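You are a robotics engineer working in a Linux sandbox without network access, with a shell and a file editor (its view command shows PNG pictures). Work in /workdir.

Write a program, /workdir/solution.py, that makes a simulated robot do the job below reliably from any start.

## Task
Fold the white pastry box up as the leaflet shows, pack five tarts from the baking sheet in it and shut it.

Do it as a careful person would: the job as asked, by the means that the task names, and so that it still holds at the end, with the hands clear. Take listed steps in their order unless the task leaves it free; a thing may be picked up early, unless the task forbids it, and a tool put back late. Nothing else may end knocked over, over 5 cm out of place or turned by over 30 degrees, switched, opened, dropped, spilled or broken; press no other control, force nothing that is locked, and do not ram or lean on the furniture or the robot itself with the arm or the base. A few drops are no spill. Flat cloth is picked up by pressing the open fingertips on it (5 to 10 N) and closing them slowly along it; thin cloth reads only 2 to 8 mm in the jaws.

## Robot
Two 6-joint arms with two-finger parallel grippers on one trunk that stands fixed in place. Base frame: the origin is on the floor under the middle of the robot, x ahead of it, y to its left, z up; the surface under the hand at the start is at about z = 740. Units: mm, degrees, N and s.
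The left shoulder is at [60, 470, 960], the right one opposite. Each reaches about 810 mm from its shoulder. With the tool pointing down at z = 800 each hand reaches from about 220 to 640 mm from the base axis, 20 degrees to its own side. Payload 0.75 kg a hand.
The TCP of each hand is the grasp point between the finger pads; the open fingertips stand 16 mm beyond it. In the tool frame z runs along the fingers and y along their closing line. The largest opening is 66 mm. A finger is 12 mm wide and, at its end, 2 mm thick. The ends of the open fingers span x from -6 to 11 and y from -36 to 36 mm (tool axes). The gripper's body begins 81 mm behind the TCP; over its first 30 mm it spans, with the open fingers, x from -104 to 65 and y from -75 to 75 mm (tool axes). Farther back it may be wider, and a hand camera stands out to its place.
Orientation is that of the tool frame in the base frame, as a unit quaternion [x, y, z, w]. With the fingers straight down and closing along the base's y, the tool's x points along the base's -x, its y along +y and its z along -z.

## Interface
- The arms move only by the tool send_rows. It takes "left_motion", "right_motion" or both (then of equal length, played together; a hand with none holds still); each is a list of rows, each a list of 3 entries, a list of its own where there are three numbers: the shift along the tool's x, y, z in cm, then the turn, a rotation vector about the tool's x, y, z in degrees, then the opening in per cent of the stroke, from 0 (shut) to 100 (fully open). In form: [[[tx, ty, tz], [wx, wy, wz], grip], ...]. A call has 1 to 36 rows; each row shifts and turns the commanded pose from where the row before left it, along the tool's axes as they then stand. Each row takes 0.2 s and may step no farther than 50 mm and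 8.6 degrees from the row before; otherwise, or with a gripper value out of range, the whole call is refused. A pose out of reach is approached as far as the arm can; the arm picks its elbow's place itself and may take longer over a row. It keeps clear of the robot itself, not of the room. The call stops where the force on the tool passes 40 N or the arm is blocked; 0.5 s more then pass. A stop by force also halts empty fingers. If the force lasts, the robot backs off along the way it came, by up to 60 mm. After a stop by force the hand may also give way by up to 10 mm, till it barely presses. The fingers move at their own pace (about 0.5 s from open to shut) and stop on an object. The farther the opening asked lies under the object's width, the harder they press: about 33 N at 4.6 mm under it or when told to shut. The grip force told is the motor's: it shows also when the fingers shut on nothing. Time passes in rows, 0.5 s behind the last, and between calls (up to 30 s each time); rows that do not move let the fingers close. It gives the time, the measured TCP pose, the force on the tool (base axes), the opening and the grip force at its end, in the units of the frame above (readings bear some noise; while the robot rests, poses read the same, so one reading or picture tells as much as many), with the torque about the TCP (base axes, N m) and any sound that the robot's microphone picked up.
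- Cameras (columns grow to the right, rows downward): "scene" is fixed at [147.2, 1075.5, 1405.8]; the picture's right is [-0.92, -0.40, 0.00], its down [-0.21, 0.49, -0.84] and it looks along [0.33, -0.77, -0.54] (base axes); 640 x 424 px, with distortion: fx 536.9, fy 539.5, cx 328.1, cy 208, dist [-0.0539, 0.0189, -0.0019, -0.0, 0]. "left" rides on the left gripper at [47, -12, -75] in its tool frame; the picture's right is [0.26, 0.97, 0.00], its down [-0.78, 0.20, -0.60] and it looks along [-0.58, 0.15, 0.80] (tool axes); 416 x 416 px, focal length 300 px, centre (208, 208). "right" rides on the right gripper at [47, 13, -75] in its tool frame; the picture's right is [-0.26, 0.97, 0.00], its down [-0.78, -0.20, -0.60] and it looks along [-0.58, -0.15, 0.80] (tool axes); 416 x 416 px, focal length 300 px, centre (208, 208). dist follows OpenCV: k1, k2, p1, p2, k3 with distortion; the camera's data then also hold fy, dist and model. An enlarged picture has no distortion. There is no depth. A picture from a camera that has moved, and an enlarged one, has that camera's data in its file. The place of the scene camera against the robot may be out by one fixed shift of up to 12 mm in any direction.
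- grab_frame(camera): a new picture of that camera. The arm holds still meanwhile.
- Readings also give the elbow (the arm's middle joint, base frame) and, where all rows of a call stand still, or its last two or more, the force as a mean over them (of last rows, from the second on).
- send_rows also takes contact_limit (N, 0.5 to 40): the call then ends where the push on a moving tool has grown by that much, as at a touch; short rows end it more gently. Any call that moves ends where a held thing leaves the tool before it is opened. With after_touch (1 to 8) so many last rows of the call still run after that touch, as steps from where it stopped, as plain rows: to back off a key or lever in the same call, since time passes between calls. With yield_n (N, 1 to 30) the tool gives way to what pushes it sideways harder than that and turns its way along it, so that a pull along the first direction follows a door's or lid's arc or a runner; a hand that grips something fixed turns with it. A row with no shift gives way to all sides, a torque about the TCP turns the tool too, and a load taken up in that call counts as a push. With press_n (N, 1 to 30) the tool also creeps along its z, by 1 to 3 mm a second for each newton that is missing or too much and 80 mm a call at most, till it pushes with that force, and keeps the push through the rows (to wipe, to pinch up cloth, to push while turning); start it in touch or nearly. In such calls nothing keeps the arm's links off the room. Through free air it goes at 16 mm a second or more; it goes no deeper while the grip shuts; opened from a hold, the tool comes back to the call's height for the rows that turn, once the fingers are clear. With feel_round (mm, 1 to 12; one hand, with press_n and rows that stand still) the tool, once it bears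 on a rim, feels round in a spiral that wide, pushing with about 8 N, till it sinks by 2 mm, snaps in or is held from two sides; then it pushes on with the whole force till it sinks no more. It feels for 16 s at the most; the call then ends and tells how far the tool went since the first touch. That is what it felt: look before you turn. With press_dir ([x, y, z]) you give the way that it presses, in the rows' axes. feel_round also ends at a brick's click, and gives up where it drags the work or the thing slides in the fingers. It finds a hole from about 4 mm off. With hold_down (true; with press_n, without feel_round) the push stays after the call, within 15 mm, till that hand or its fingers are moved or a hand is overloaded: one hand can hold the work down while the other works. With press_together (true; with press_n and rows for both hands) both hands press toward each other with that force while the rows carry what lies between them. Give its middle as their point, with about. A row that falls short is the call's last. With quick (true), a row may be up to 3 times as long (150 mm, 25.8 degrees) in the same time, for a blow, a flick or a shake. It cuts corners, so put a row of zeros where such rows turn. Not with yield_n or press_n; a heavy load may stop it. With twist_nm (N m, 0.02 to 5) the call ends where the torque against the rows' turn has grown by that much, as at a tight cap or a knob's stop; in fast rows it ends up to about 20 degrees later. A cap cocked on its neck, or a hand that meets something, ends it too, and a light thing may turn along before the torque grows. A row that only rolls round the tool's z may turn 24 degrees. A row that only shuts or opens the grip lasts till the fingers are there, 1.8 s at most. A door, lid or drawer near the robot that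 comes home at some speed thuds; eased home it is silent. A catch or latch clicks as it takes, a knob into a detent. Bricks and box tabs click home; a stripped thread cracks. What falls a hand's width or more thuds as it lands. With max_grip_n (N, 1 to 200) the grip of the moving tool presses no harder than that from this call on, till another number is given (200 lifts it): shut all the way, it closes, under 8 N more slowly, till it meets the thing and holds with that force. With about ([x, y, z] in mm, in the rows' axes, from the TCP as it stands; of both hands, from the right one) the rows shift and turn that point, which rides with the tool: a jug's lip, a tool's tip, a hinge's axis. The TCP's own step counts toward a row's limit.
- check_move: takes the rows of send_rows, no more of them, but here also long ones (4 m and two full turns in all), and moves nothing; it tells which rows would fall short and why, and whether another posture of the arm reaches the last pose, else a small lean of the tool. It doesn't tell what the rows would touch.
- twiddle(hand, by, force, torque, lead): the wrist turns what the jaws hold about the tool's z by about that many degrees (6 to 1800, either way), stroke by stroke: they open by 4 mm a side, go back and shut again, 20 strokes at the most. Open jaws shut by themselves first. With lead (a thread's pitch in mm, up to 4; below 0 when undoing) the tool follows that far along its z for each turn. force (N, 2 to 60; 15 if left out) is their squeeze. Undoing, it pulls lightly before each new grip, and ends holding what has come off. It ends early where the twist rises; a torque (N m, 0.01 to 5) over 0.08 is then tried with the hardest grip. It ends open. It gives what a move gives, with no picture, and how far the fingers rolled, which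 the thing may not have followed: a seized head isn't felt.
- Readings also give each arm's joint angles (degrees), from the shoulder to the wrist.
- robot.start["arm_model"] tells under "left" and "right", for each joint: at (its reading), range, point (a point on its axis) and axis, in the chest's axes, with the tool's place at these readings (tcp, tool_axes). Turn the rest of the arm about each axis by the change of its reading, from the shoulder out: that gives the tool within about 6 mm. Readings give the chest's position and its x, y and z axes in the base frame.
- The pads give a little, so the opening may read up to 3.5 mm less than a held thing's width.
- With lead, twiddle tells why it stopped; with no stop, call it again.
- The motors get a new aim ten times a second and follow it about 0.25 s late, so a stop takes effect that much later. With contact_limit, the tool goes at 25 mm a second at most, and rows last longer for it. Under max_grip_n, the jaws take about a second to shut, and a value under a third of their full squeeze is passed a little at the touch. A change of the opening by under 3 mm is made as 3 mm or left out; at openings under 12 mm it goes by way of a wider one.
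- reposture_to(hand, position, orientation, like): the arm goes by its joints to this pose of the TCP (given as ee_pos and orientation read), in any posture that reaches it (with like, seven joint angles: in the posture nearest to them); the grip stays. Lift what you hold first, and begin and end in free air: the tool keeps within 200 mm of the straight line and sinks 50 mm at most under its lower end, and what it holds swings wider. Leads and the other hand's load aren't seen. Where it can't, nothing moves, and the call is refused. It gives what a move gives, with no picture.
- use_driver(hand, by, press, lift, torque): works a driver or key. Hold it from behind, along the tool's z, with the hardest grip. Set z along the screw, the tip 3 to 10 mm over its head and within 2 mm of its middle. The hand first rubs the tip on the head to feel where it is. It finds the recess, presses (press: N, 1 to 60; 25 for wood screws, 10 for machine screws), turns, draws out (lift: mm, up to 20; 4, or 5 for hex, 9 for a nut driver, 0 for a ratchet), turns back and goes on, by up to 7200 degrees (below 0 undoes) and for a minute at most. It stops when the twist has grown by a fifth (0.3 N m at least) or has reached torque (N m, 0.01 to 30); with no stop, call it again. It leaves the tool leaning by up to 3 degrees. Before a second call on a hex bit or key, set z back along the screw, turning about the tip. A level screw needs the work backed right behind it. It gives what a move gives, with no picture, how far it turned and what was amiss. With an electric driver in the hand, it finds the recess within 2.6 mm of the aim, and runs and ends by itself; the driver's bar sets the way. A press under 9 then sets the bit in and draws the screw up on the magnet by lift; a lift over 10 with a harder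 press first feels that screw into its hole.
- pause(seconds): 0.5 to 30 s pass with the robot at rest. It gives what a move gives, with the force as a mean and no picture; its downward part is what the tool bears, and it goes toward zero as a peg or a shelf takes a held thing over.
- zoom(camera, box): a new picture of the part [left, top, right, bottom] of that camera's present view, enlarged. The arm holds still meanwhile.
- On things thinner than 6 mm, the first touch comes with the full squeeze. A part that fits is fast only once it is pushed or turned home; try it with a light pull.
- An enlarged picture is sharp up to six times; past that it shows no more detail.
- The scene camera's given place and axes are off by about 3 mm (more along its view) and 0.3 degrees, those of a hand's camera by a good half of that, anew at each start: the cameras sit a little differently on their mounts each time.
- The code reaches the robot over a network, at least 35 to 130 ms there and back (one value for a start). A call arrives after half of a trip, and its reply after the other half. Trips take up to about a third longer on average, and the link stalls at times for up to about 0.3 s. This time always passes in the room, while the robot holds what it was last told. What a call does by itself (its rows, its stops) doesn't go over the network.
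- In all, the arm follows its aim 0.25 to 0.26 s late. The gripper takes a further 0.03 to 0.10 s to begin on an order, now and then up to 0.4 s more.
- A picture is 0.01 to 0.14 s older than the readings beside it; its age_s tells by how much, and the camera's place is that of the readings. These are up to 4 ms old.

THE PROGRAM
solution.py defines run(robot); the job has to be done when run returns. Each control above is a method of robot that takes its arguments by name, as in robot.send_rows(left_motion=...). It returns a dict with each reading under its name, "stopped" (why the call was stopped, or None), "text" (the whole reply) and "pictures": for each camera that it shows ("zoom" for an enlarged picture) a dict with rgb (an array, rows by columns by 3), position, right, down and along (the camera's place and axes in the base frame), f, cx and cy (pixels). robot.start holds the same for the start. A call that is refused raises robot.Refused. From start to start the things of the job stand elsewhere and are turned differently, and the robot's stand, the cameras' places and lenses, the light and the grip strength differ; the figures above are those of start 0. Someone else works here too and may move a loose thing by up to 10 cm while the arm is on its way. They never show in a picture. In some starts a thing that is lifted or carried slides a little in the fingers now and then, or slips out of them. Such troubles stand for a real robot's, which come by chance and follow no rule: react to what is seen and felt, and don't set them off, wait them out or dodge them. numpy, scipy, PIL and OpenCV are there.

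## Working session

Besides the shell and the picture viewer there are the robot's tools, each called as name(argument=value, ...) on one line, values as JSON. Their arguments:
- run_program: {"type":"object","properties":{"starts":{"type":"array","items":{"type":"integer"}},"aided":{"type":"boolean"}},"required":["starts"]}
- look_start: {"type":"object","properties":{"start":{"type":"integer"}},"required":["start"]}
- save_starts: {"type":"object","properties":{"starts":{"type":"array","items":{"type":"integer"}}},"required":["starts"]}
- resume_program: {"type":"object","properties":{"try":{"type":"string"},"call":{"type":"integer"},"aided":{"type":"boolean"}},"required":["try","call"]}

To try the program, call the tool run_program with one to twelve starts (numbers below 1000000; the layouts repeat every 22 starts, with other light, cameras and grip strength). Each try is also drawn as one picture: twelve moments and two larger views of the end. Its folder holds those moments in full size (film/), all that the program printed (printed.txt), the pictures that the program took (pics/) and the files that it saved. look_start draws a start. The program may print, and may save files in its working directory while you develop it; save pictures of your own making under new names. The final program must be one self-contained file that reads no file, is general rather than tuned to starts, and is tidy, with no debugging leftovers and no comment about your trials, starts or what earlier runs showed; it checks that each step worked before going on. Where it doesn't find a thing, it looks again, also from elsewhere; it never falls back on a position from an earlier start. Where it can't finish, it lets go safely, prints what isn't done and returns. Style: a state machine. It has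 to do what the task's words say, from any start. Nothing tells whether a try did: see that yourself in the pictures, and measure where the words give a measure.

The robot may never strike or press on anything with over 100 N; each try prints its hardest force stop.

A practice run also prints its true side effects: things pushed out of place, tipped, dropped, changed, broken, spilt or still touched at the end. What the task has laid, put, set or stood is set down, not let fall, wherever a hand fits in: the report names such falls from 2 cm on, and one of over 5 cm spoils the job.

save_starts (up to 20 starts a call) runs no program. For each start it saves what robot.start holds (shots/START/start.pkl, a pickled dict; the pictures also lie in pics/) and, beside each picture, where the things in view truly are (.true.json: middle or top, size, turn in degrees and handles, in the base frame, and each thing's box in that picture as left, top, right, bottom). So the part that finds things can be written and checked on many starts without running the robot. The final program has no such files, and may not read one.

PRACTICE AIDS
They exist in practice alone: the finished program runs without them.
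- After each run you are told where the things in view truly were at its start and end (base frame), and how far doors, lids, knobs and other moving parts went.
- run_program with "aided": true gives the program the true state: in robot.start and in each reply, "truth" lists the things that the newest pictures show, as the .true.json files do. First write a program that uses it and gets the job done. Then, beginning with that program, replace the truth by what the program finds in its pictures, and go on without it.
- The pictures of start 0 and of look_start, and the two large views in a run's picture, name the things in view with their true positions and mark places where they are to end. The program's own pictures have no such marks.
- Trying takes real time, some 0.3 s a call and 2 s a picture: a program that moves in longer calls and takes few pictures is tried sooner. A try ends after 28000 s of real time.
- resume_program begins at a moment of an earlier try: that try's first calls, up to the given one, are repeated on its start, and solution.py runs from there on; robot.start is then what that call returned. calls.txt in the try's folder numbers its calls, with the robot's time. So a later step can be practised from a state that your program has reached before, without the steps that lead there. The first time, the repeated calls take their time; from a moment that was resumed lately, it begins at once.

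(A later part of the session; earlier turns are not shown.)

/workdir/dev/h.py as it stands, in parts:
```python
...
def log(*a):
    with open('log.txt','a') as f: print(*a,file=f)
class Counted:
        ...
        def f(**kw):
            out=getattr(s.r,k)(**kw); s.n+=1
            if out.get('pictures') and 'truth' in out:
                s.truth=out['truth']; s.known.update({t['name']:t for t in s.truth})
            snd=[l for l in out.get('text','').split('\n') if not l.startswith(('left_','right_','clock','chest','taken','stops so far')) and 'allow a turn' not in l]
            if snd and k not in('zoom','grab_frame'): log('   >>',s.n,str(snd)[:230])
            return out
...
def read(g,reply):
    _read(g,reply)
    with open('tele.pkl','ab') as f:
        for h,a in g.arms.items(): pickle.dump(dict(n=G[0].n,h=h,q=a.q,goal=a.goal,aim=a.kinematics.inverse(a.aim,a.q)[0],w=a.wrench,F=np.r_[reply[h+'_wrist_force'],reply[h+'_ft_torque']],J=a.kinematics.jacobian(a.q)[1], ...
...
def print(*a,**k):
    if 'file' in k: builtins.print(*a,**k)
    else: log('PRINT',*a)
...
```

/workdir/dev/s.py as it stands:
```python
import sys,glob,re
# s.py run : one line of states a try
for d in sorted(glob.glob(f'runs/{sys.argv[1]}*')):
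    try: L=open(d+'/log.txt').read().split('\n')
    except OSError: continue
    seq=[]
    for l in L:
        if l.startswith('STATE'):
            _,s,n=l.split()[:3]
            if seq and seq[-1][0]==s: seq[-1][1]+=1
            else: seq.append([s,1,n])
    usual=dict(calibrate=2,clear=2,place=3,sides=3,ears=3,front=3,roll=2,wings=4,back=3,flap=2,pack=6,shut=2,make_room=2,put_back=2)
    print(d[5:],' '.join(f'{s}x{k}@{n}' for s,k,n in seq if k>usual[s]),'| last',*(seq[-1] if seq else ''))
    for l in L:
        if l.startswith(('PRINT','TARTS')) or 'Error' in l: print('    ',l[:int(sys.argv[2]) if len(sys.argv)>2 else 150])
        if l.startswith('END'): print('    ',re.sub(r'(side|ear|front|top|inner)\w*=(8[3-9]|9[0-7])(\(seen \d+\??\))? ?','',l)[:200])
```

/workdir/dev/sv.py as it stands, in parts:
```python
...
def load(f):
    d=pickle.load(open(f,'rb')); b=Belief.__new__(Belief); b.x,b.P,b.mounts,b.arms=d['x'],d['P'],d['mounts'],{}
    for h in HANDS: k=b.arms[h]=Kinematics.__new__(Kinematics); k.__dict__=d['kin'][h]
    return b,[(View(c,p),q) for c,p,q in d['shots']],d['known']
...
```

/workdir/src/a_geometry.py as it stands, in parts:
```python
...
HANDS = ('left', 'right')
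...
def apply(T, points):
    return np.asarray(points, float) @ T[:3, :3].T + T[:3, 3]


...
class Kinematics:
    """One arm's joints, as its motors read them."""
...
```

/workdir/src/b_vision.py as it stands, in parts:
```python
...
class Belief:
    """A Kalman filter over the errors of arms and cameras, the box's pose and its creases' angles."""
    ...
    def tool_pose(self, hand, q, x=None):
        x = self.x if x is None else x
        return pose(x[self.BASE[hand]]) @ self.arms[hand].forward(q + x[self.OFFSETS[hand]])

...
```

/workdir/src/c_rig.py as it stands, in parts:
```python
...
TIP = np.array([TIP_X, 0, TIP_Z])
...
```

run_program(starts=[0,3,7,13], aided=true)

```text
start 0: the program ran to its end; ended at 341 s after 214 calls; force stops 0; side effects: tart sheet was pushed out of place; picture: runs/063_start0/film.png
truly, at the start (base frame, mm): white pastry box middle [317.0, 130.0, 741.0], turned -100.0 degrees; tart middle [375.0, -88.0, 753.0], turned -27.0 degrees; white pastry box inside top [319.0, 130.0, 743.0], turned -100.0 degrees; tart middle [314.0, -153.0, 753.0], turned -67.0 degrees; tart middle [299.0, -65.0, 753.0], turned -107.0 degrees; tart middle [452.0, -112.0, 753.0], turned 53.0 degrees; tart middle [390.0, -177.0, 753.0], turned 13.0 degrees; white pastry box back wall middle [413.0, 113.0, 741.0], turned to -0.0 degrees (shut 90.0, open 0.0); white pastry box right side middle [296.0, 10.0, 741.0], turned to 0.0 degrees (shut 90.0, open 0.0); white pastry box right back ear middle [391.0, -6.0, 741.0], turned to 0.0 degrees (shut 90.0, open 0.0); white pastry box front wall middle [222.0, 147.0, 741.0], turned to -0.0 degrees (shut 90.0, open 0.0); white pastry box wall top middle [197.0, 151.0,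 741.0], turned to -0.0 degrees (shut 90.0, open 0.0); white pastry box right front ear middle [198.0, 28.0, 741.0], turned to -0.0 degrees (shut 90.0, open 0.0); white pastry box left side middle [339.0, 250.0, 741.0], turned to 0.0 degrees (shut 90.0, open 0.0); white pastry box lid middle [503.0, 97.0, 741.0], turned to -0.0 degrees (shut 90.0, open 0.0); white pastry box left back ear middle [433.0, 233.0, 741.0], turned to 0.0 degrees (shut 90.0, open 0.0)
truly, at the end (base frame, mm): white pastry box middle [388.0, 35.0, 741.0], turned -95.0 degrees; tart middle [465.0, -251.0, 753.0], turned -8.0 degrees; white pastry box inside top [390.0, 35.0, 743.0], turned -95.0 degrees; tart middle [428.0, -332.0, 753.0], turned -48.0 degrees; tart middle [385.0, -253.0, 753.0], turned -88.0 degrees; tart middle [545.0, -249.0, 753.0], turned 72.0 degrees; tart middle [508.0, -330.0, 753.0], turned 32.0 degrees; white pastry box left front ear middle [302.0, 155.0, 764.0], turned to -25.7 degrees (shut 90.0, open 0.0); white pastry box left side middle [397.0, 134.0, 764.0], turned to 89.0 degrees (shut 90.0, open 0.0); baking sheet middle [466.0, -291.0, 744.0], turned -88.0 degrees; white pastry box right front ear middle [279.0, -77.0, 744.0], turned to 0.0 degrees (shut 90.0, open 0.0); white pastry box right side middle [378.0, -86.0, 744.0], turned to 5.6 degrees (shut 90.0, open 0.0); white pastry box left back ear middle [491.0, 136.0, 764.0], turned to -25.7 degrees (shut 90.0, open 0.0); white pastry box wall top middle [266.0, 46.0, 742.0], turned to -0.1 degrees (shut 90.0, open 0.0); white pastry box front wall middle [292.0, 43.0, 742.0], turned to 0.1 degrees (shut 90.0, open 0.0); white pastry box inner wall middle [241.0, 48.0, 742.0], turned to -0.1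 degrees (shut 90.0, open 0.0)
truly, parts that move: white pastry box back wall turns from 90 (shut) to 0 (open) degrees: -0 at the start, -0 to 0.1 on the way, 0 at the end; white pastry box right side turns from 90 (shut) to 0 (open) degrees: 0 at the start, 0 to 5.6 on the way, 5.6 at the end; white pastry box right back ear turns from 90 (shut) to 0 (open) degrees: 0 at the start, 0 to 0.4 on the way, 0.3 at the end; white pastry box front wall turns from 90 (shut) to 0 (open) degrees: -0 at the start, -0 to 0.2 on the way, 0.1 at the end; white pastry box wall top turns from 90 (shut) to 0 (open) degrees: -0 at the start, -0.1 to -0 on the way, -0.1 at the end; white pastry box right front ear turns from 90 (shut) to 0 (open) degrees: -0 at the start, -0 to -0 on the way, 0 at the end; white pastry box left side turns from 90 (shut) to 0 (open) degrees: 0 at the start, 0 to 153 on the way, 89 at the end; white pastry box lid turns from 90 (shut) to 0 (open) degrees: -0 at the start, -0.1 to -0 on the way, -0 at the end

start 3: the program ran to its end; ended at 1056 s after 675 calls; force stops 0; side effects: none; picture: runs/063_start3/film.png
truly, at the start (base frame, mm): white pastry box middle [433.0, 244.0, 741.0], turned -67.0 degrees; tart middle [324.0, -3.0, 753.0], turned 176.0 degrees; white pastry box inside top [434.0, 245.0, 743.0], turned -67.0 degrees; tart middle [412.0, -19.0, 753.0], turned 136.0 degrees; tart middle [368.0, -157.0, 753.0], turned 16.0 degrees; tart middle [434.0, -96.0, 753.0], turned 56.0 degrees; tart middle [346.0, -80.0, 753.0], turned 96.0 degrees; baking sheet middle [384.0, -69.0, 744.0], turned 16.0 degrees; white pastry box inner wall middle [296.0, 187.0, 741.0], turned to 0.0 degrees (shut 90.0, open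 0.0); white pastry box wall top middle [320.0, 197.0, 741.0], turned to -0.0 degrees (shut 90.0, open 0.0); white pastry box front wall middle [343.0, 207.0, 741.0], turned to -0.0 degrees (shut 90.0, open 0.0); white pastry box right front ear middle [388.0, 94.0, 741.0], turned to -0.0 degrees (shut 90.0, open 0.0); white pastry box left front ear middle [294.0, 318.0, 741.0], turned to -0.0 degrees (shut 90.0, open 0.0); white pastry box right side middle [480.0, 132.0, 741.0], turned to 0.0 degrees (shut 90.0, open 0.0); white pastry box left side middle [386.0, 356.0, 741.0], turned to 0.0 degrees (shut 90.0, open 0.0); white pastry box back wall middle [522.0, 282.0, 741.0], turned to -0.0 degrees (shut 90.0, open 0.0)
truly, at the end (base frame, mm): white pastry box middle [385.0, 169.0, 741.0], turned 0.0 degrees; white pastry box left back ear middle [312.0, 241.0, 764.0], turned to 89.4 degrees (shut 90.0, open 0.0); white pastry box lid middle [385.0, 176.0, 787.0], turned to 92.2 degrees (shut 90.0, open 0.0); white pastry box left lid wing middle [291.0, 174.0, 770.0], turned to 91.0 degrees (shut 90.0, open 0.0); white pastry box back wall middle [386.0, 245.0, 764.0], turned to 87.1 degrees (shut 90.0, open 0.0); white pastry box left side middle [286.0, 170.0, 764.0], turned to 89.9 degrees (shut 90.0, open 0.0); white pastry box wall top middle [385.0, 98.0, 787.0], turned to 89.5 degrees (shut 90.0, open 0.0); white pastry box left front ear middle [314.0, 99.0, 764.0], turned to 89.6 degrees (shut 90.0, open 0.0); white pastry box lid flap middle [385.0, 107.0, 770.0], turned to 87.2 degrees (shut 90.0, open 0.0); white pastry box inner wall middle [385.0, 102.0, 764.0], turned to 89.6 degrees (shut 90.0, open 0.0); white pastry box right lid wing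 middle [478.0, 173.0, 770.0], turned to 97.3 degrees (shut 90.0, open 0.0); white pastry box front wall middle [385.0, 95.0, 764.0], turned to 89.3 degrees (shut 90.0, open 0.0); white pastry box right side middle [484.0, 168.0, 764.0], turned to 90.9 degrees (shut 90.0, open 0.0); baking sheet middle [396.0, -70.0, 744.0], turned 15.0 degrees
truly, parts that move: white pastry box inner wall turns from 90 (shut) to 0 (open) degrees: 0 at the start, 0 to 109.1 on the way, 89.6 at the end; white pastry box wall top turns from 90 (shut) to 0 (open) degrees: -0 at the start, -0 to 98.7 on the way, 89.5 at the end; white pastry box front wall turns from 90 (shut) to 0 (open) degrees: -0 at the start, -0 to 90.6 on the way, 89.3 at the end; white pastry box right front ear turns from 90 (shut) to 0 (open) degrees: -0 at the start, -74.1 to 151.6 on the way, 89.6 at the end; white pastry box left front ear turns from 90 (shut) to 0 (open) degrees: -0 at the start, -60.8 to 150.7 on the way, 89.6 at the end; white pastry box right side turns from 90 (shut) to 0 (open) degrees: 0 at the start, 0 to 159.4 on the way, 90.9 at the end; white pastry box left side turns from 90 (shut) to 0 (open) degrees: 0 at the start, 0 to 155.3 on the way, 89.9 at the end; white pastry box back wall turns from 90 (shut) to 0 (open) degrees: -0 at the start, -0.8 to 90.6 on the way, 87.1 at the end

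start 7: the program ran to its end; ended at 1181 s after 735 calls; force stops 0; side effects: none; picture: runs/063_start7/film.png
truly, at the start (base frame, mm): white pastry box middle [323.0, 147.0, 741.0], turned -58.0 degrees; tart middle [347.0, -352.0, 753.0], turned 5.0 degrees; white pastry box inside top [324.0, 148.0, 743.0], turned -58.0 degrees; tart middle [423.0, -305.0, 753.0], turned 45.0 degrees; tart middle [332.0, -193.0, 753.0], turned 165.0 degrees; tart middle [415.0, -226.0, 753.0], turned 125.0 degrees; tart middle [339.0, -273.0, 753.0], turned 85.0 degrees; baking sheet middle [379.0, -269.0, 744.0], turned 5.0 degrees; white pastry box right front ear middle [304.0, -9.0, 741.0], turned to -0.0 degrees (shut 90.0, open 0.0); white pastry box front wall middle [241.0, 95.0, 741.0], turned to -0.0 degrees (shut 90.0, open 0.0); white pastry box wall top middle [219.0, 81.0, 741.0], turned to -0.0 degrees (shut 90.0, open 0.0); white pastry box right side middle [388.0, 44.0, 741.0], turned to 0.0 degrees (shut 90.0, open 0.0); white pastry box inner wall middle [198.0, 68.0, 741.0], turned to 0.0 degrees (shut 90.0, open 0.0); white pastry box right back ear middle [469.0, 96.0, 741.0], turned to 0.0 degrees (shut 90.0, open 0.0); white pastry box left front ear middle [174.0, 197.0, 741.0], turned to -0.0 degrees (shut 90.0, open 0.0); white pastry box back wall middle [405.0, 199.0, 741.0], turned to -0.0 degrees (shut 90.0, open 0.0)
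truly, at the end (base frame, mm): white pastry box middle [382.0, -39.0, 741.0], turned -1.0 degrees; baking sheet middle [385.0, -273.0, 744.0], turned 6.0 degrees; white pastry box wall top middle [381.0, -110.0, 787.0], turned to 88.1 degrees (shut 90.0, open 0.0); white pastry box left front ear middle [310.0, -108.0, 764.0], turned to 89.6 degrees (shut 90.0, open 0.0); white pastry box front wall middle [381.0, -113.0, 764.0], turned to 89.3 degrees (shut 90.0, open 0.0); white pastry box inner wall middle [381.0, -106.0, 765.0], turned to 91.0 degrees (shut 90.0, open 0.0); white pastry box lid flap middle [381.0, -102.0, 768.0], turned to 86.7 degrees (shut 90.0, open 0.0); white pastry box left back ear middle [311.0, 34.0, 764.0], turned to 89.4 degrees (shut 90.0, open 0.0); white pastry box lid middle [383.0, -32.0, 786.0], turned to 92.8 degrees (shut 90.0, open 0.0); white pastry box left lid wing middle [287.0, -32.0, 769.0], turned to 87.8 degrees (shut 90.0, open 0.0); white pastry box left side middle [283.0, -37.0, 764.0], turned to 89.9 degrees (shut 90.0, open 0.0); white pastry box back wall middle [384.0, 36.0, 764.0], turned to 87.2 degrees (shut 90.0, open 0.0); white pastry box right lid wing middle [475.0, -37.0, 770.0], turned to 98.2 degrees (shut 90.0, open 0.0); white pastry box right side middle [481.0, -42.0, 764.0], turned to 90.0 degrees (shut 90.0, open 0.0)
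truly, parts that move: white pastry box right front ear turns from 90 (shut) to 0 (open) degrees: -0 at the start, -71.1 to 147.4 on the way, 89.6 at the end; white pastry box front wall turns from 90 (shut) to 0 (open) degrees: -0 at the start, -0.1 to 90.6 on the way, 89.3 at the end; white pastry box wall top turns from 90 (shut) to 0 (open) degrees: -0 at the start, -0 to 98.5 on the way, 88.1 at the end; white pastry box right side turns from 90 (shut) to 0 (open) degrees: 0 at the start, 0 to 158.5 on the way, 90 at the end; white pastry box inner wall turns from 90 (shut) to 0 (open) degrees: 0 at the start, 0 to 108.2 on the way, 91 at the end; white pastry box right back ear turns from 90 (shut) to 0 (open) degrees: 0 at the start, -71.1 to 150.7 on the way, 89.4 at the end; white pastry box left front ear turns from 90 (shut) to 0 (open) degrees: -0 at the start, -68.3 to 152.9 on the way, 89.6 at the end; white pastry box back wall turns from 90 (shut) to 0 (open) degrees: -0 at the start, -1.2 to 90.6 on the way, 87.2 at the end

start 13: the program ran to its end; ended at 1067 s after 589 calls; force stops 1, the hardest at 40 N; side effects: tart sheet was pushed out of place; picture: runs/063_start13/film.png
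truly, at the start (base frame, mm): white pastry box middle [332.0, 233.0, 741.0], turned -122.0 degrees; tart middle [483.0, -57.0, 753.0], turned -141.0 degrees; white pastry box inside top [334.0, 233.0, 743.0], turned -122.0 degrees; tart middle [584.0, -182.0, 753.0], turned 19.0 degrees; tart middle [496.0, -201.0, 753.0], turned -21.0 degrees; tart middle [533.0, -120.0, 753.0], turned -61.0 degrees; tart middle [446.0, -139.0, 753.0], turned -101.0 degrees; white pastry box back wall middle [414.0, 182.0, 741.0], turned to -0.0 degrees (shut 90.0, open 0.0); white pastry box right back ear middle [349.0, 79.0, 741.0], turned to 0.0 degrees (shut 90.0, open 0.0); white pastry box lid middle [492.0, 133.0, 741.0], turned to 0.0 degrees (shut 90.0, open 0.0); white pastry box right side middle [267.0, 130.0, 741.0], turned to 0.0 degrees (shut 90.0, open 0.0); white pastry box left back ear middle [478.0, 285.0, 741.0], turned to 0.0 degrees (shut 90.0, open 0.0); white pastry box left side middle [397.0, 336.0, 741.0], turned to 0.0 degrees (shut 90.0, open 0.0); white pastry box right lid wing middle [435.0, 37.0, 741.0], turned to 0.0 degrees (shut 90.0, open 0.0); white pastry box front wall middle [250.0, 285.0, 741.0], turned to -0.0 degrees (shut 90.0, open 0.0); white pastry box left lid wing middle [553.0, 226.0, 741.0], turned to 0.0 degrees (shut 90.0, open 0.0)
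truly, at the end (base frame, mm): white pastry box middle [276.0, 14.0, 742.0], turned -92.0 degrees; tart middle [392.0, -261.0, 753.0], turned -91.0 degrees; white pastry box inside top [278.0, 14.0, 743.0], turned -92.0 degrees; tart middle [552.0, -264.0, 753.0], turned 69.0 degrees; tart middle [511.0, -343.0, 753.0], turned 30.0 degrees; tart middle [472.0, -264.0, 753.0], turned -11.0 degrees; tart middle [430.0, -343.0, 753.0], turned -51.0 degrees; white pastry box left side middle [280.0, 113.0, 764.0], turned to 89.9 degrees (shut 90.0, open 0.0); white pastry box right side middle [273.0, -85.0, 764.0], turned to 89.5 degrees (shut 90.0, open 0.0); white pastry box left back ear middle [351.0, 85.0, 764.0], turned to 86.1 degrees (shut 90.0, open 0.0); baking sheet middle [471.0, -300.0, 744.0], turned -91.0 degrees; white pastry box right back ear middle [346.0, -62.0, 764.0], turned to 86.1 degrees (shut 90.0, open 0.0); white pastry box left lid wing middle [471.0, 105.0, 758.0], turned to 80.2 degrees (shut 90.0, open 0.0); white pastry box right lid wing middle [464.0, -104.0, 742.0], turned to 0.3 degrees (shut 90.0, open 0.0); white pastry box wall top middle [205.0, 16.0, 787.0], turned to 90.1 degrees (shut 90.0, open 0.0); white pastry box front wall middle [202.0, 17.0, 764.0], turned to 89.3 degrees (shut 90.0, open 0.0)
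truly, parts that move: white pastry box back wall turns from 90 (shut) to 0 (open) degrees: -0 at the start, -0.7 to 0.5 on the way, -0.2 at the end; white pastry box right back ear turns from 90 (shut) to 0 (open) degrees: 0 at the start, -50.4 to 149 on the way, 86.1 at the end; white pastry box lid turns from 90 (shut) to 0 (open) degrees: 0 at the start, -0.1 to 0.2 on the way, 0.1 at the end; white pastry box right side turns from 90 (shut) to 0 (open) degrees: 0 at the start, 0 to 152.3 on the way, 89.5 at the end; white pastry box left back ear turns from 90 (shut) to 0 (open) degrees: 0 at the start, -67.3 to 149.2 on the way, 86.1 at the end; white pastry box left side turns from 90 (shut) to 0 (open) degrees: 0 at the start, 0 to 157.3 on the way, 89.9 at the end; white pastry box right lid wing turns from 90 (shut) to 0 (open) degrees: 0 at the start, 0 to 0.4 on the way, 0.3 at the end; white pastry box front wall turns from 90 (shut) to 0 (open) degrees: -0 at the start, -0 to 90.6 on the way, 89.3 at the end
```

```bash
cd /workdir; ls runs | tail -4; python dev/s.py 06[3-6]
```

```text
063_start0
063_start13
063_start3
063_start7
063_start0 placex8@45 earsx7@168 | last ears 7 168
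     PRINT While turning in the ears: the right hand does not reach [465. -15. 864.]
     PRINT While turning in the ears: the right hand does not reach [465. -15. 864.]
     PRINT While turning in the ears: the right hand does not reach [465. -15. 864.]
     PRINT While turning in the ears: the right hand does not reach [465. -15. 864.]
     PRINT While turning in the ears: the right hand does not reach [465. -15. 864.]
     PRINT While turning in the ears: the right hand does not reach [465. -14. 864.]
     PRINT While turning in the ears: the right hand does not reach [465. -15. 864.]
     PRINT Not done: turning in the ears; raising the front wall; rolling the inner wall into its slots; folding the lid's wings; raising the back wall; fo
     END 340.8 box[387.  31.  -5.][388,35,-5] sideR=6(seen 112) earFL=-26 earFR=0 earBL=-26 earBR=0(seen 45?) sheet[466.0, -291.0],-88.0
063_start13 placex8@44 frontx7@209 wingsx12@335 | last wings 12 335
     PRINT While raising the front wall: a move was stopped: stopped in row 5 (left hand): the force on the tool passed its limit at 40 N (the readings are
     PRINT Not done: folding the lid's wings; raising the back wall; folding the lid's flap; packing five tarts; shutting the lid; pushing the box off the 
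     END 1067.0 box[274.   9.  -2.][276,14,-2] wingL=127(seen 79) sheet[471.0, -300.0],-91.0
063_start3 placex7@44 wingsx5@291 | last put_back 2 653
     TARTS [(-25, -18, 11), (-25, 43, 11), (31, 56, 11), (17, -58, 11), (34, -2, 11)]
     END 1056.2 box[379. 168.  89.][385,169,90] back=87(seen 83) lid=92 flap=87(seen 45) wingL=91 wingR=97 sheet[396.0, -70.0],15.0
063_start7 placex8@44 earsx4@164 frontx5@240 wingsx5@353 | last put_back 2 713
     TARTS [(-27, -17, 11), (-25, 44, 11), (30, 58, 11), (17, -56, 11), (34, -2, 11)]
     END 1181.3 box[378. -33.  88.][382,-39,89] back=87 lid=93 flap=87(seen 47) wingL=88 wingR=98 sheet[385.0, -273.0],6.0
```

View /workdir/runs/063_start3/film.png

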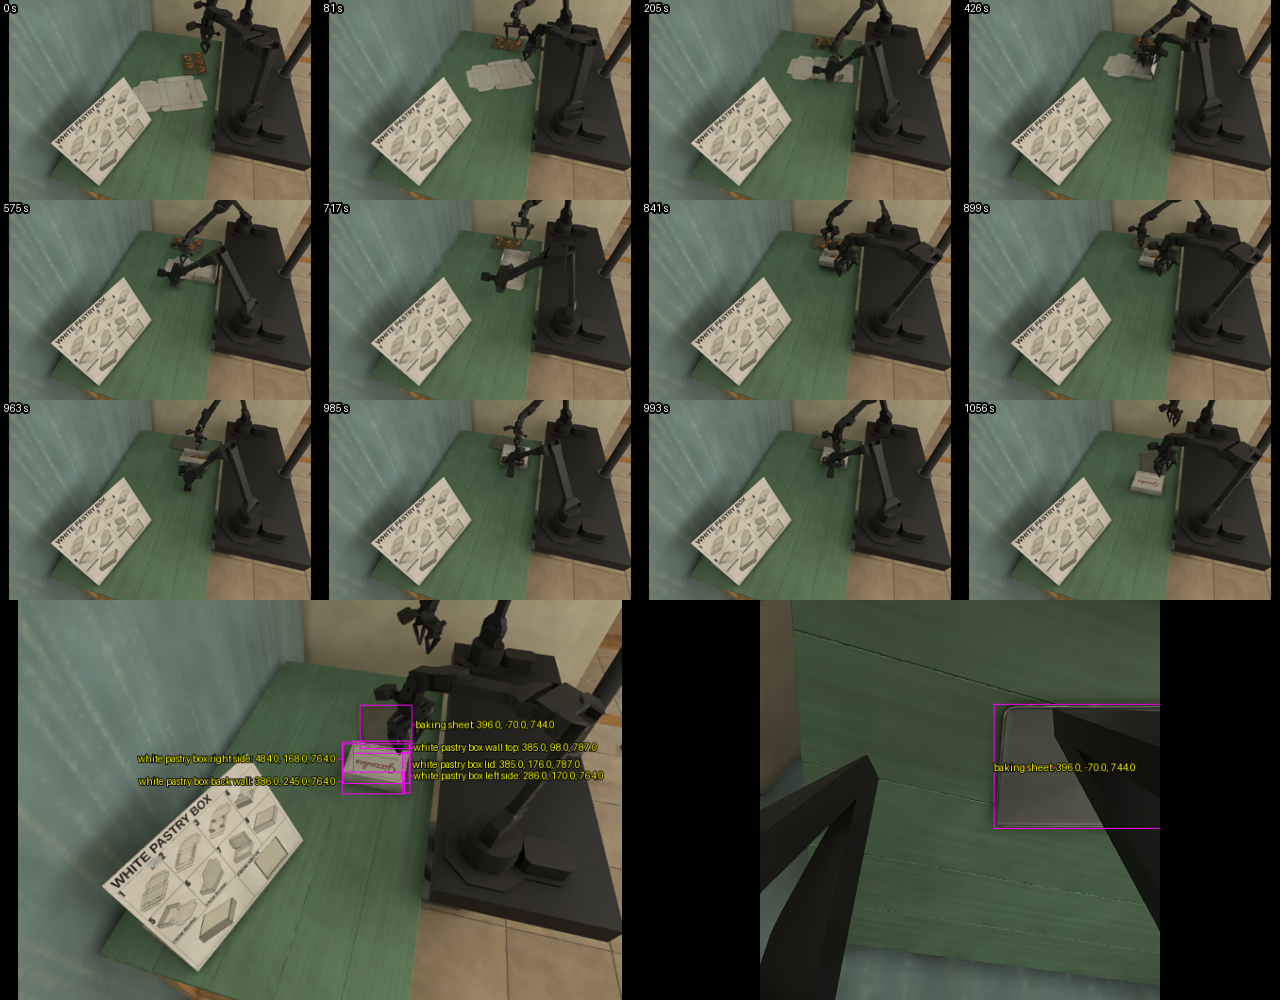

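```bash
cd /workdir
for d in runs/063*; do echo $d $(ls -tr --full-time $d/mark* | awk '{print substr($7,1,8)}' | sed -n '1p;$p') pics $(ls $d/pics/*.png | wc -l) calls $(wc -l < $d/calls.txt); done; python - <<'E'
import glob,os,pickle
fs=sorted(glob.glob('runs/063_start3/mark_*'),key=os.path.getmtime); t0=os.path.getmtime(fs[0])
print([(f.split('mark_')[1][:-4],int(pickle.load(open(f,'rb'))['clock']),int(os.path.getmtime(f)-t0)) for f in fs][::3])
E
grep -v '>>' runs/063_start0/log.txt | grep -A70 'STATE place' | grep -v STATE | cut -c1-170 | head -64
```

```text
runs/063_start0 19:56:09 20:10:14 pics 82 calls 214
runs/063_start13 19:56:09 20:39:46 pics 190 calls 589
runs/063_start3 19:56:09 20:42:57 pics 209 calls 675
runs/063_start7 19:56:09 20:48:45 pics 225 calls 735
[('0', 0, 0), ('44', 62, 157), ('72', 115, 292), ('99', 162, 414), ('180', 318, 883), ('245', 440, 1252), ('340', 597, 1652), ('405', 712, 1989), ('482', 824, 2252), ('566', 916, 2488), ('644', 1008, 2731)]
   survey 17: 3 of 3 fit
MARK 55 call 55 t=75 box[386.  34.  -8.][386,38,-8] 
   survey 18: 3 of 3 fit
MARK 64 call 64 t=91 box[386.  33.  -7.][387,38,-7] 
   survey 19: 3 of 3 fit
MARK 73 call 73 t=107 box[387.  33.  -7.][388,38,-6] 
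   survey 20: 3 of 3 fit
MARK 82 call 82 t=123 box[387.  33.  -6.][387,37,-6] 
   survey 21: 3 of 3 fit
MARK 91 call 91 t=139 box[386.  33.  -6.][387,37,-5] 
   survey 22: 3 of 3 fit
MARK 100 call 100 t=155 box[386.  33.  -5.][387,37,-5] 
   survey 23: 3 of 3 fit
MARK 109 call 109 t=171 box[386.  33.  -5.][387,37,-5] 
  24 poked [387,33,-6] sideL=19 l:lag[-0.7 -1.4 -2.4] F[ 8. -8. -4.] g66 r:lag[1.  4.6 3.2] F[-1. -1. 15.] g0
  25 under [387,33,-6] l:lag[ 0.  -1.4 -1.5] F[-5.  3.  4.] g66 r:lag[1.  4.7 3.3] F[-1. -1. 16.] g0
  26 over [387,33,-6] sideL=153 earFL=-53 earBL=-53 l:lag[1.1 1.3 2.2] F[-3.  5. 13.] g65 r:lag[0.8 4.7 3.3] F[ 1. -4. 17.] g0
   survey 27: 3 of 3 fit
MARK 139 call 139 t=226 box[386.  28.  -6.][387,33,-6] sideL=89 earFL=-26 earBL=-53(seen -25)
  28 poked [389,35,-5] sideL=89 sideR=6 earFL=-26 earBL=-26 l:lag[-0.3 -0.4 -0.1] F[ 3. -3. 20.] g0 r:lag[ 1.6  1.3 -3. ] F[ 7. 11. -4.] g66
  29 under [388,35,-5] l:lag[-0.3 -0.3 -0.1] F[ 2. -2. 21.] g0 r:lag[-0.2 -0.4 -3. ] F[-5. -4.  4.] g66
  30 over [388,35,-5] l:lag[-0.2 -0.3 -0.2] F[ 4.  0. 19.] g0 r:lag[11.5 -0.3 12.7] F[-4. -5.  4.] g66
   survey 31: 3 of 3 fit
   survey 32: 3 of 3 fit
MARK 168 call 168 t=281 box[388.  30.  -5.][388,35,-5] sideL=89 sideR=6(seen 112) earFL=-26 earBL=-26 earBR=0(seen 45?)
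PRINT While turning in the ears: the right hand does not reach [465. -15. 864.]
   survey 33: 3 of 3 fit
   survey 34: 3 of 3 fit
MARK 174 call 174 t=288 box[388.  31.  -5.][388,35,-5] sideL=89 sideR=6(seen 112) earFL=-26 earBL=-26 earBR=0(seen 45?)
PRINT While turning in the ears: the right hand does not reach [465. -15. 864.]
   survey 35: 3 of 3 fit
   survey 36: 3 of 3 fit
MARK 180 call 180 t=295 box[388.  31.  -5.][388,35,-5] sideL=89 sideR=6(seen 112) earFL=-26 earBL=-26 earBR=0(seen 45?)
PRINT While turning in the ears: the right hand does not reach [465. -15. 864.]
   survey 37: 3 of 3 fit
   survey 38: 3 of 3 fit
MARK 186 call 186 t=303 box[388.  31.  -5.][388,35,-5] sideL=89 sideR=6(seen 112) earFL=-26 earBL=-26 earBR=0(seen 45?)
PRINT While turning in the ears: the right hand does not reach [465. -15. 864.]
   survey 39: 3 of 3 fit
   survey 40: 3 of 3 fit
MARK 192 call 192 t=310 box[388.  31.  -5.][388,35,-5] sideL=89 sideR=6(seen 112) earFL=-26 earFR=0 earBL=-26 earBR=0(seen 45?)
PRINT While turning in the ears: the right hand does not reach [465. -15. 864.]
   survey 41: 3 of 3 fit
   survey 42: 3 of 3 fit
MARK 198 call 198 t=317 box[388.  31.  -5.][388,35,-5] sideL=89 sideR=6(seen 112) earFL=-26 earFR=0 earBL=-26 earBR=0(seen 45?)
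PRINT While turning in the ears: the right hand does not reach [465. -14. 864.]
   survey 43: 3 of 3 fit
   survey 44: 3 of 3 fit
MARK 204 call 204 t=324 box[388.  31.  -5.][388,35,-5] sideL=89 sideR=6(seen 112) earFL=-26 earFR=0 earBL=-26 earBR=0(seen 45?)
PRINT While turning in the ears: the right hand does not reach [465. -15. 864.]
   survey 45: 3 of 3 fit
   survey 46: 3 of 3 fit
PRINT Not done: turning in the ears; raising the front wall; rolling the inner wall into its slots; folding the lid's wings; raising the back wall; folding the lid's flap
END 340.8 box[387.  31.  -5.][388,35,-5] sideL=89 sideR=6(seen 112) earFL=-26 earFR=0 earBL=-26 earBR=0(seen 45?) sheet[466.0, -291.0],-88.0
```

```bash
cd /workdir; cat > dev/l.py <<'E'
import sys,glob,re
# l.py run state [width] : the log of these states, with unchanged angles left out
for d in sorted(glob.glob(f'runs/{sys.argv[1]}*')):
    on=False; last={}; print('##',d[5:])
    for l in open(d+'/log.txt').read().split('\n'):
        if l.startswith('MARK'):
            w=re.findall(r'(\w+)=(-?\d+)(\(seen[^)]*\))?',l.split(']',2)[-1]); ch=[f'{a}={b}{c}' for a,b,c in w if a not in last or abs(int(b)-last[a][0])>2 or (c and not last[a][1]) or '?' in c]; last.update({a:(int(b),c) for a,b,c in w})
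            l='M'+l.split()[1]+' '+re.sub(r'[. ]+',' ',l[l.index('box')+3:l.index(']',l.index(']')+1)+1])+' '+' '.join(ch)
        if l.startswith('STATE'): on=l.split()[1] in sys.argv[2].split(','); continue
        if on and not re.match(r'\s+survey \d+: (\d) of \1',l):
            l=re.sub(r'\.(?=[ \]])','',re.sub(r' +',' ',l)).replace('[ ','[').replace(' ]',']').replace('lag','')
            if len(sys.argv)>4 and sys.argv[4]=='m': 
                if l[:1]=='M': print(l[:int(sys.argv[3])],end='; ')
            else: print(l[:int(sys.argv[3]) if len(sys.argv)>3 else 170])
    print()
E
python dev/l.py 063_start3 place 60 m; python dev/l.py 063_start7 place 60 m;  python dev/l.py 063_start13 place 60 m; python dev/l.py 063_start13 front,wings | head -52;  python dev/l.py 063_start3 wings
```

```text
## 063_start3
M54 [397 43 27][402,48,27] ; M63 [395 19 8][401,22,8] ; M72 [395 20 7][402,23,7] ; M81 [395 21 6][402,23,6] ; M90 [394 22 5][401,24,6] ; M99 [394 22 5][402,24,5] ; 
## 063_start7
M54 [386 36 34][388,34,35] ; M63 [392 18 12][395,14,12] ; M72 [394 19 8][397,15,8] ; M81 [395 20 6][399,15,6] ; M90 [394 21 6][398,15,6] ; M99 [394 22 6][398,15,6] ; M108 [393 22 5][398,16,5] ; 
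## 063_start13
M54 [387 41 -28][393,42,-28] ; M63 [391 45 -10][397,47,-10] ; M72 [393 42 -7][400,44,-7] ; M81 [394 40 -6][401,43,-6] ; M90 [392 39 -6][399,42,-6] ; M99 [392 37 -5][400,41,-6] ; M108 [391 38 -5][399,42,-5] ; 
## 063_start13
 >> 213 ['stopped in row 5 (left hand): the force on the tool passed its limit at 40 N (the readings are from after the stop); the commanded pose is now the measured one'
PRINT While raising the front wall: a move was stopped: stopped in row 5 (left hand): the force on the tool passed its limit at 40 N (the readings are from after the stop
M219 [402 31 -3][410,35,-3] 
M229 [405 30 -3][411,34,-3] 
M239 [406 29 -3][411,35,-3] 
M249 [406 29 -3][410,35,-3] 
M258 [423 25 -1][426,31,-1] 
 45 poked [424,28,-1] sideL=90 earFR=89 earBL=87 l:[0.4 1.6 -1.4] F[0 -1 3] g66 r:[2.9 5 1.6] F[-2 -3 19] g0
 46 poked [425,28,-1] front=90 top=13 inner=7 l:[-6.2 -0.1 -5.1] F[-8 9 0] g23 r:[1.9 5.7 1.5] F[3 -1 18] g0
 47 up [425,28,-1] l:[-6.3 -0.1 -5.1] F[-7 7 2] g23 r:[1.9 5.8 1.5] F[2 -1 17] g0
M290 [424 23 -1][427,29,-1] earBL=87 front=49 top=6(seen 0)
M351 [274 10 -0][277,15,0] 
 52 poked [278,17,-2] wingL=31 l:[-1 3.6 -3] F[11 -9 -4] g66 r:[-0.2 4.6 2.9] F[8 7 17] g0
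 53 under [278,17,-2] l:[0.7 3.8 -7] F[-8 4 4] g66 r:[-0.2 4.7 2.9] F[7 6 17] g0
 54 over [278,17,-2] wingL=142 l:[5.2 7.4 -5.9] F[-2 4 6] g65 r:[-0.1 4.7 2.9] F[6 4 19] g0
M381 [276 11 -2][278,17,-2] wingL=142(seen 82)
 56 under [277,16,-2] wingL=83 l:[0.7 2.7 -9] F[-7 3 4] g66 r:[0.9 1.7 2.7] F[4 2 16] g0
 57 over [277,16,-2] wingL=100 l:[10.1 15.3 -12.8] F[-6 2 11] g65 r:[0.9 1.7 2.8] F[2 1 17] g0
M402 [275 11 -2][277,16,-2] wingL=100(seen 76)
 59 under [277,16,-2] wingL=78 l:[1.4 3.6 -9.3] F[-7 4 5] g66 r:[0.1 1.4 2.7] F[2 2 17] g0
 60 over [277,16,-2] wingL=106 l:[9.8 17.4 -14.7] F[-7 1 13] g64 r:[0 1.4 2.9] F[5 4 16] g0
M423 [274 10 -2][277,16,-2] wingL=106(seen 79)
 62 under [277,15,-2] wingL=80 l:[1.3 3.3 -8.4] F[-7 3 4] g66 r:[1.7 2.5 2.7] F[7 7 16] g0
 63 over [276,15,-2] wingL=109 l:[8.8 18.3 -16.9] F[-6 -1 15] g64 r:[1.8 2.7 2.8] F[4 4 17] g0
M443 [274 10 -2][277,15,-2] wingL=109(seen 80)
 65 under [276,15,-2] wingL=81 l:[0.8 3.3 -7.6] F[-7 4 4] g66 r:[1.7 1.7 2.5] F[3 3 19] g0
 66 over [276,15,-2] wingL=114 l:[10 21 -18.4] F[-8 -2 16] g64 r:[1.6 1.7 2.6] F[5 6 17] g0
M464 [274 10 -2][277,15,-2] wingL=114(seen 80)
 68 under [276,15,-2] wingL=80 l:[2.6 4.1 -8.8] F[-6 4 4] g66 r:[1.6 2.7 2.7] F[3 4 16] g0
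 69 over [276,15,-2] wingL=117 l:[10.4 21.6 -21.2] F[-6 -3 17] g64 r:[1.6 2.9 2.8] F[7 10 15] g0
M484 [274 10 -2][276,15,-2] wingL=117(seen 78)
 71 under [276,14,-2] wingL=79 l:[2.4 3.1 -8.9] F[-7 4 3] g66 r:[0.8 2.9 2.7] F[-1 0 17] g0
 72 over [276,14,-2] wingL=122 l:[11.2 23.8 -22.8] F[-6 -5 17] g63 r:[0.6 2.8 3] F[5 7 19] g0
M504 [274 9 -2][276,14,-2] wingL=122(seen 78)
 74 under [276,14,-2] wingL=80 l:[3.3 2.3 -9.8] F[-8 4 5] g66 r:[1.4 2.9 2.7] F[-3 -1 17] g0
 75 over [276,14,-2] wingL=122 l:[11.2 24.1 -25.9] F[-6 -5 19] g63 r:[1.3 3 2.9] F[8 9 14] g0
M524 [273 9 -2][276,14,-2] 
 77 under [275,14,-2] wingL=80 l:[2 1.5 -7.5] F[-7 3 6] g66 r:[0.8 2.4 2.8] F[-0 2 17] g0
 78 over [275,14,-2] wingL=126 l:[11.7 27.4 -27.5] F[-4 -10 19] g63 r:[0.7 2.5 2.9] F[3 6 15] g0
M544 [274 9 -2][276,14,-2] wingL=126(seen 79)
 80 under [276,14,-2] wingL=80 l:[2.5 2.2 -8] F[-6 3 4] g66 r:[2.4 2.7 2.8] F[0 4 17] g0
 81 over [276,14,-2] wingL=129 l:[11.8 29 -29.7] F[-5 -8 21] g62 r:[2.2 2.5 3] F[3 6 19] g0
M564 [273 9 -2][276,14,-2] wingL=129(seen 79)
 83 under [276,14,-2] wingL=80 l:[3.6 3.5 -8.6] F[-8 4 5] g66 r:[0.9 2.2 2.7] F[7 5 19] g0
 84 over [276,14,-2] wingL=127 l:[11.2 31.1 -32.3] F[0 -13 22] g62 r:[0.9 2.1 3] F[6 8 18] g0
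PRINT Not done: folding the lid's wings; raising the back wall; folding the lid's flap; packing five tarts; shutting the lid; pushing the box off the baking sheet's place
END 1067.0 box[274 9 -2][276,14,-2] sideL=90 sideR=90 earFL=90 earFR=90 earBL=86 earBR=86 front=89 top=90(seen 83) inner=89(seen 96) wingL=127(seen 79) sheet[471.0, -300.


## 063_start3
M309 [275 11 -0][283,12,0] 
 47 poked [284,14,-1] wingL=30 l:[0.4 -0.6 -1.1] F[13 -11 -5] g66 r:[1.6 2.7 1.6] F[4 3 19] g0
 48 under [284,14,-1] l:[2.9 0.5 1] F[-7 4 5] g66 r:[1.7 2.7 1.6] F[3 4 20] g0
 49 over [284,13,-1] wingL=156 l:[2.1 -0.1 4] F[-3 7 7] g66 r:[1.8 2.7 1.6] F[3 1 21] g0
M340 [276 12 -1][284,14,-1] wingL=156(seen 91)
 51 poked [286,12,1] wingL=91 wingR=38 l:[-0.8 -3.8 0.4] F[2 -2 18] g0 r:[-1.8 -0.1 -2.9] F[13 10 -5] g66
 52 under [286,12,1] l:[-0.8 -3.8 0.4] F[2 -2 20] g0 r:[-1.1 0.2 -0.1] F[-7 -4 5] g66
 53 over [286,12,1] wingR=142 l:[-0.9 -3.9 0.3] F[6 -2 18] g0 r:[-3.4 4.2 2.8] F[-4 -7 6] g66
M371 [278 11 0][286,12,1] wingL=91 wingR=83
 55 under [286,12,1] wingR=83 l:[0.1 0.1 0.2] F[4 -4 18] g0 r:[-0.7 2.6 -1] F[-7 -4 4] g66
 56 over [286,12,1] wingR=166 l:[0.2 -0 0.2] F[6 -5 18] g0 r:[6 -4.9 3.8] F[-6 -3 6] g66
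M390 [278 11 0][286,12,1] wingR=98
```

```bash
cd /workdir; python - <<'E'
import glob,os,pickle
for r in ('063_start7','061_start15'):
  fs=sorted(glob.glob(f'runs/{r}/mark_*'),key=os.path.getmtime); t0=os.path.getmtime(fs[0])
  print([(f.split('mark_')[1][:-4],int(pickle.load(open(f,'rb')).get('clock',0)),int(os.path.getmtime(f)-t0)) for f in fs][-12:])
E
sed -n '209,216p' runs/063_start13/calls.txt | cut -c1-200; python dev/l.py 063_start7 ears,front,roll,wings | cut -c1-150;  python dev/l.py 063_start7 shut
```

```text
[('463', 830, 2278), ('490', 874, 2386), ('513', 910, 2488), ('540', 945, 2564), ('567', 975, 2638), ('597', 1008, 2723), ('628', 1040, 2781), ('654', 1071, 2853), ('657', 1075, 2862), ('704', 1133, 3061), ('713', 1150, 3099), ('729', 1173, 3155)]
[('packed', 0, 0), ('shut', 0, 215)]
209 369.1 s zoom
210 374.9 s send_rows
211 376.3 s send_rows
212 378.1 s send_rows
213 379.4 s send_rows
214 380.5 s send_rows
215 382.7 s send_rows
216 386.1 s send_rows
## 063_start7
 32 pinched [401,16,5] sideR=92 earFR=-38 earBR=-38 l:[0.7 -0.9 -1.2] F[0 -0 6] g2 r:[-1.7 0.7 3.1] F[9 9 6] g2
 33 earFL [400,16,6] sideL=89 earFL=153 l:[2.5 3.4 -3] F[-4 3 2] g2 r:[-1.7 0.4 3.3] F[3 3 5] g2
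 34 earBR [401,16,7] sideR=88 earFL=70 earBR=151 l:[2.8 2.7 -2.2] F[-3 1 1] g2 r:[-1.9 -2.9 1] F[1 2 -0] g2
M188 [397 25 5][402,19,5] earFL=90 earBR=88
 36 pinched [402,20,5] sideL=92 earFL=90 earBR=88 l:[2.3 0.9 -1] F[-2 -0 5] g2 r:[-1.5 -1.6 0.2] F[-0 -0 5] g2
 37 earBL [401,21,4] sideL=89 earBL=150 l:[-3.1 0.6 -2.2] F[0 -0 2] g2 r:[0.5 -3.3 0.5] F[0 0 6] g2
 38 earFR [404,23,2,tilt1] earFR=147 earBL=70 l:[-5.5 -3.2 -7.2] F[7 -4 -3] g2 r:[7.9 -8.3 -2.4] F[-6 -6 0] g2
M215 [401 30 4][406,23,4] earFR=86(seen 45?) earBL=88
 41 pinched [406,24,4] sideR=92 earFR=87 earBL=88 l:[-0.8 1.9 -2.1] F[-9 8 4] g2 r:[-1.4 -0.1 1.8] F[2 3 3] g0
 42 earBL [403,27,1] earBL=154 l:[0 1.1 -1.6] F[-8 5 5] g2 r:[-0 0.4 3.2] F[0 0 3] g0
 43 earFR [429,16,16] earFR=97 earBL=85 l:[-0.7 -1.8 -3.4] F[7 -6 -4] g2 r:[-2.9 -4.2 -4.2] F[-3 -6 2] g0
M240 [424 21 16][429,15,16] earBL=92
M249 [435 14 9][440,7,9] 
M258 [439 15 6][444,8,6] 
M267 [439 13 4][444,6,4] 
 48 poked [444,6,4] earFR=86 earBL=92 top=16 l:[-1 0.8 -0.5] F[1 -1 4] g66 r:[1.4 1.4 0.4] F[2 1 20] g0
 49 poked [444,6,4] earFR=89 front=80 top=30 inner=8 l:[-3.8 0.2 -5.8] F[-8 7 5] g24 r:[1.4 1.4 0.3] F[-3 -5 18] g0
 50 up [444,6,4] l:[-3.9 0.4 -5.7] F[-8 5 6] g24 r:[1.3 1.5 0.4] F[12 6 19] g0
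M300 [440 14 4][445,7,4] front=43(seen 51) top=16(seen 0)
 >> 337 ['heard: click, click']
 53 seated [448,-2,4] front=91 top=90 inner=90 r:[-1.8 -0.5 0.6] F[5 8 31] g0
M353 [443 5 4][448,-2,4] earFR=90 front=91 top=90(seen 84) inner=90(seen 96)
M370 [275 10 -0][280,4,0] 
 55 poked [283,7,-1] wingL=29 l:[-0.3 -0.2 -3] F[12 -10 -4] g66 r:[0.1 3.2 1.3] F[-4 -5 23] g0
 56 under [283,7,-1] l:[1.1 -0.9 -1.4] F[-6 4 4] g66 r:[0 3.2 1.4] F[-4 -4 23] g0
 57 over [282,7,-1] wingL=150 l:[2.4 0.4 1.4] F[-5 5 6] g66 r:[0.1 3.1 1.4] F[3 0 23] g0
M398 [278 14 -1][283,7,-1] wingL=150(seen 88)
 59 poked [283,7,0] wingL=88 wingR=28 l:[0.2 -2.7 1.4] F[-1 1 18] g0 r:[-0.3 -0.2 -1.4] F[13 12 -4] g66
 60 under [283,7,0] l:[0.3 -2.7 1.4] F[-0 0 20] g0 r:[-0 1.6 2.5] F[-8 -4 5] g66
 61 over [283,7,0] wingR=109 l:[0.4 -3.2 1.4] F[1 0 19] g0 r:[-11.9 15.2 9] F[-6 -13 7] g66
M426 [278 14 -0][283,7,0] wingL=88 wingR=62
 63 under [283,7,0] wingR=62 l:[-0.2 0.5 1.4] F[-1 1 21] g0 r:[-2.7 -0 1] F[-8 -5 5] g66
 64 over [283,7,0] wingR=168 l:[-0.1 0.4 1.4] F[1 0 20] g0 r:[-0.2 -2.3 5.9] F[-5 -5 6] g66
M445 [278 14 -0][283,7,0] wingR=99

## 063_start7
TARTS [(-27, -17, 11), (-25, 44, 11), (30, 58, 11), (17, -56, 11), (34, -2, 11)]
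 100 behind [379,-108,90] l:[0.2 1.5 0.4] F[-3 3 4] g50 r:[0.8 0.2 0.5] F[-7 -4 5] g0
 101 lowered [379,-108,89] back=91 lid=62 l:[0 -1.9 -1.5] F[-6 8 6] g50 r:[-0.4 0.3 -0.4] F[-3 -2 3] g0
 102 above [379,-108,90] earBL=90 l:[0.4 -1.6 -2] F[1 -0 1] g50
 103 astride [379,-108,90] lid=68 flap=48 l:[0.6 -1.9 -2] F[0 -1 1] g50 r:[0.9 0.4 1.9] F[2 2 4] g38
 104 backed [380,-110,90] flap=52 l:[-2.9 4.4 0.7] F[-7 10 4] g50 r:[2.3 1 3.1] F[-0 -2 5] g38
 105 flap 88 push 2.3 [380,-111,90] flap=97 l:[-2.1 3.9 0.1] F[-2 7 -0] g50 r:[4.7 2.2 2.3] F[-8 -11 2] g38
 106 flap 98 push 3.6 [381,-112,90] flap=108 l:[-1.5 4.5 -0.9] F[2 4 -1] g50 r:[0.9 2.3 1.2] F[-2 -6 2] g38
 107 in 102 [380,-112,90] lid=81 flap=112 l:[-0.8 4.1 -1.3] F[3 4 -2] g50 r:[-0.2 2.7 0.1] F[1 -4 7] g38
 108 eased [380,-112,89] back=86 lid=85 flap=91 l:[0 0.2 -2.1] F[8 -8 -7] g50 r:[0 1.3 1] F[-6 -9 2] g38
 109 home [380,-112,89] lid=92 flap=87 l:[-0.1 0.3 -2.4] F[7 -8 -6] g50 r:[1.6 1.1 3.5] F[-1 -2 4] g38
M704 [376 -105 89][380,-112,89] earBL=89 back=87 lid=93 flap=87(seen 48)
```

```bash
cd /workdir; cat > dev/tl.py <<'E'
import sys,pickle,glob,numpy as np
exec(''.join(open(f).read() for f in sorted(glob.glob('src/[a-f]_*')))); np.set_printoptions(precision=0,suppress=True,linewidth=200)
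d=glob.glob(f'runs/{sys.argv[1]}')[0]; a,b=map(int,sys.argv[2:4]); hands=sys.argv[4] if len(sys.argv)>4 else 'lr'
ms=sorted(glob.glob(d+'/mark_[0-9]*'),key=lambda f:int(f.split('_')[-1][:-4])); m=pickle.load(open([f for f in ms if int(f.split('_')[-1][:-4])<=a][-1],'rb'))
B=Belief.__new__(Belief); B.x=m['x']; B.arms={}
for h in HANDS: B.arms[h]=Kinematics.__new__(Kinematics); B.arms[h].__dict__=m['kin'][h]
f=open(d+'/tele.pkl','rb')
while True:
    try: t=pickle.load(f)
    except EOFError: break
    if a<=t['n']<=b and t['h'][0] in hands:
        p=[apply(B.tool_pose(t['h'],t[k]),TIP)-(0,0,740) for k in('q','goal','aim')]
        print(t['n'],t['h'][0],'at',p[0],'goal-',p[1]-p[0],'aim-',p[2]-p[0],'ff',t['w'][:3],'F',t['F'][:3],'STOP' if t['stopped'] else '')
E
python dev/tl.py 063_start13 211 216; echo; python dev/tl.py 063_start0 66 70
```

```text
211 l at [379.  71.  14.] goal- [-1. -1.  2.] aim- [ 1. -1.  5.] ff [0. 0. 0.] F [ 2. -1.  4.] 
211 r at [543. -41.  16.] goal- [ 2.  2. -0.] aim- [3. 5. 6.] ff [0. 0. 0.] F [1. 2. 3.] 
212 l at [378.  71.   2.] goal- [ 0. -1.  2.] aim- [-5.  8. -8.] ff [ 0.  0. -9.] F [ 3. -4. 10.] 
212 r at [543. -42.   3.] goal- [2. 3. 1.] aim- [ -7.  -4. -15.] ff [ 0.  0. -9.] F [-5. -3. 15.] 
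213 l at [390.  63.   3.] goal- [ 30. -10.  12.] aim- [ 38. -21.  39.] ff [0. 0. 0.] F [ 7. -7.  2.] STOP
213 r at [560. -40.   4.] goal- [35. -2. 11.] aim- [46.  8. 55.] ff [0. 0. 0.] F [ 6.  4. -1.] STOP
214 l at [390.  61.   7.] goal- [ 1.  2. -4.] aim- [ 6. -4.  9.] ff [0. 0. 0.] F [ 7. -8. -7.] 
214 r at [557. -36.  10.] goal- [ 3. -4. -6.] aim- [10.  1. 17.] ff [0. 0. 0.] F [ 6.  5. -4.] 
215 l at [369. 126. 118.] goal- [ 0.  0. -8.] aim- [ 4. -2.  6.] ff [0. 0. 0.] F [ 7. -8. -3.] 
215 r at [ 517. -121.  126.] goal- [ -2.  -3. -16.] aim- [ 3. -2.  8.] ff [0. 0. 0.] F [11.  8. -2.] 
216 l at [299.  61. 218.] goal- [  1.   2. -13.] aim- [ 3. -2.  8.] ff [0. 0. 0.] F [-0. -2. -4.] 
216 r at [ 423. -125.  198.] goal- [ -0.  -3. -16.] aim- [2. 1. 8.] ff [0. 0. 0.] F [ 2.  2. -6.] 

66 l at [375.  71.  15.] goal- [ 1. -1.  0.] aim- [ 3. -2.  3.] ff [0. 0. 0.] F [ 1. -1.  3.] 
66 r at [538. -47.  18.] goal- [-1.  1. -3.] aim- [0. 3. 3.] ff [0. 0. 0.] F [0. 0. 4.] 
67 l at [375.  72.   5.] goal- [ 1. -2. -1.] aim- [ -4.   6. -11.] ff [ 0.  0. -9.] F [-1. -0. 15.] 
67 r at [536. -49.   3.] goal- [1. 3. 1.] aim- [ -7.  -4. -13.] ff [ 0.  0. -9.] F [-4. -4. 10.] 
68 l at [373.  67.  18.] goal- [-3. -2. -3.] aim- [  6. -10.  20.] ff [0. 0. 0.] F [ 2. -2. -7.] 
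68 r at [549. -31.  23.] goal- [-4.  1. -8.] aim- [ 8.  9. 31.] ff [0. 0. 0.] F [ 3.  3. -7.] 
69 l at [351. 129. 110.] goal- [ 1. -3. -1.] aim- [ 5. -6. 13.] ff [0. 0. 0.] F [ 6. -8. -2.] 
69 r at [ 512. -127.  117.] goal- [-4.  3. -6.] aim- [ 1.  4. 17.] ff [0. 0. 0.] F [10.  7. -4.] 
70 l at [291.  63. 185.] goal- [ 3. -1. -0.] aim- [ 5. -5.  7.] ff [0. 0. 0.] F [-4.  8. -2.] 
70 r at [ 419. -128.  169.] goal- [-1. -1. -6.] aim- [ 2.  4. 16.] ff [0. 0. 0.] F [ 1.  0. -6.] 
```

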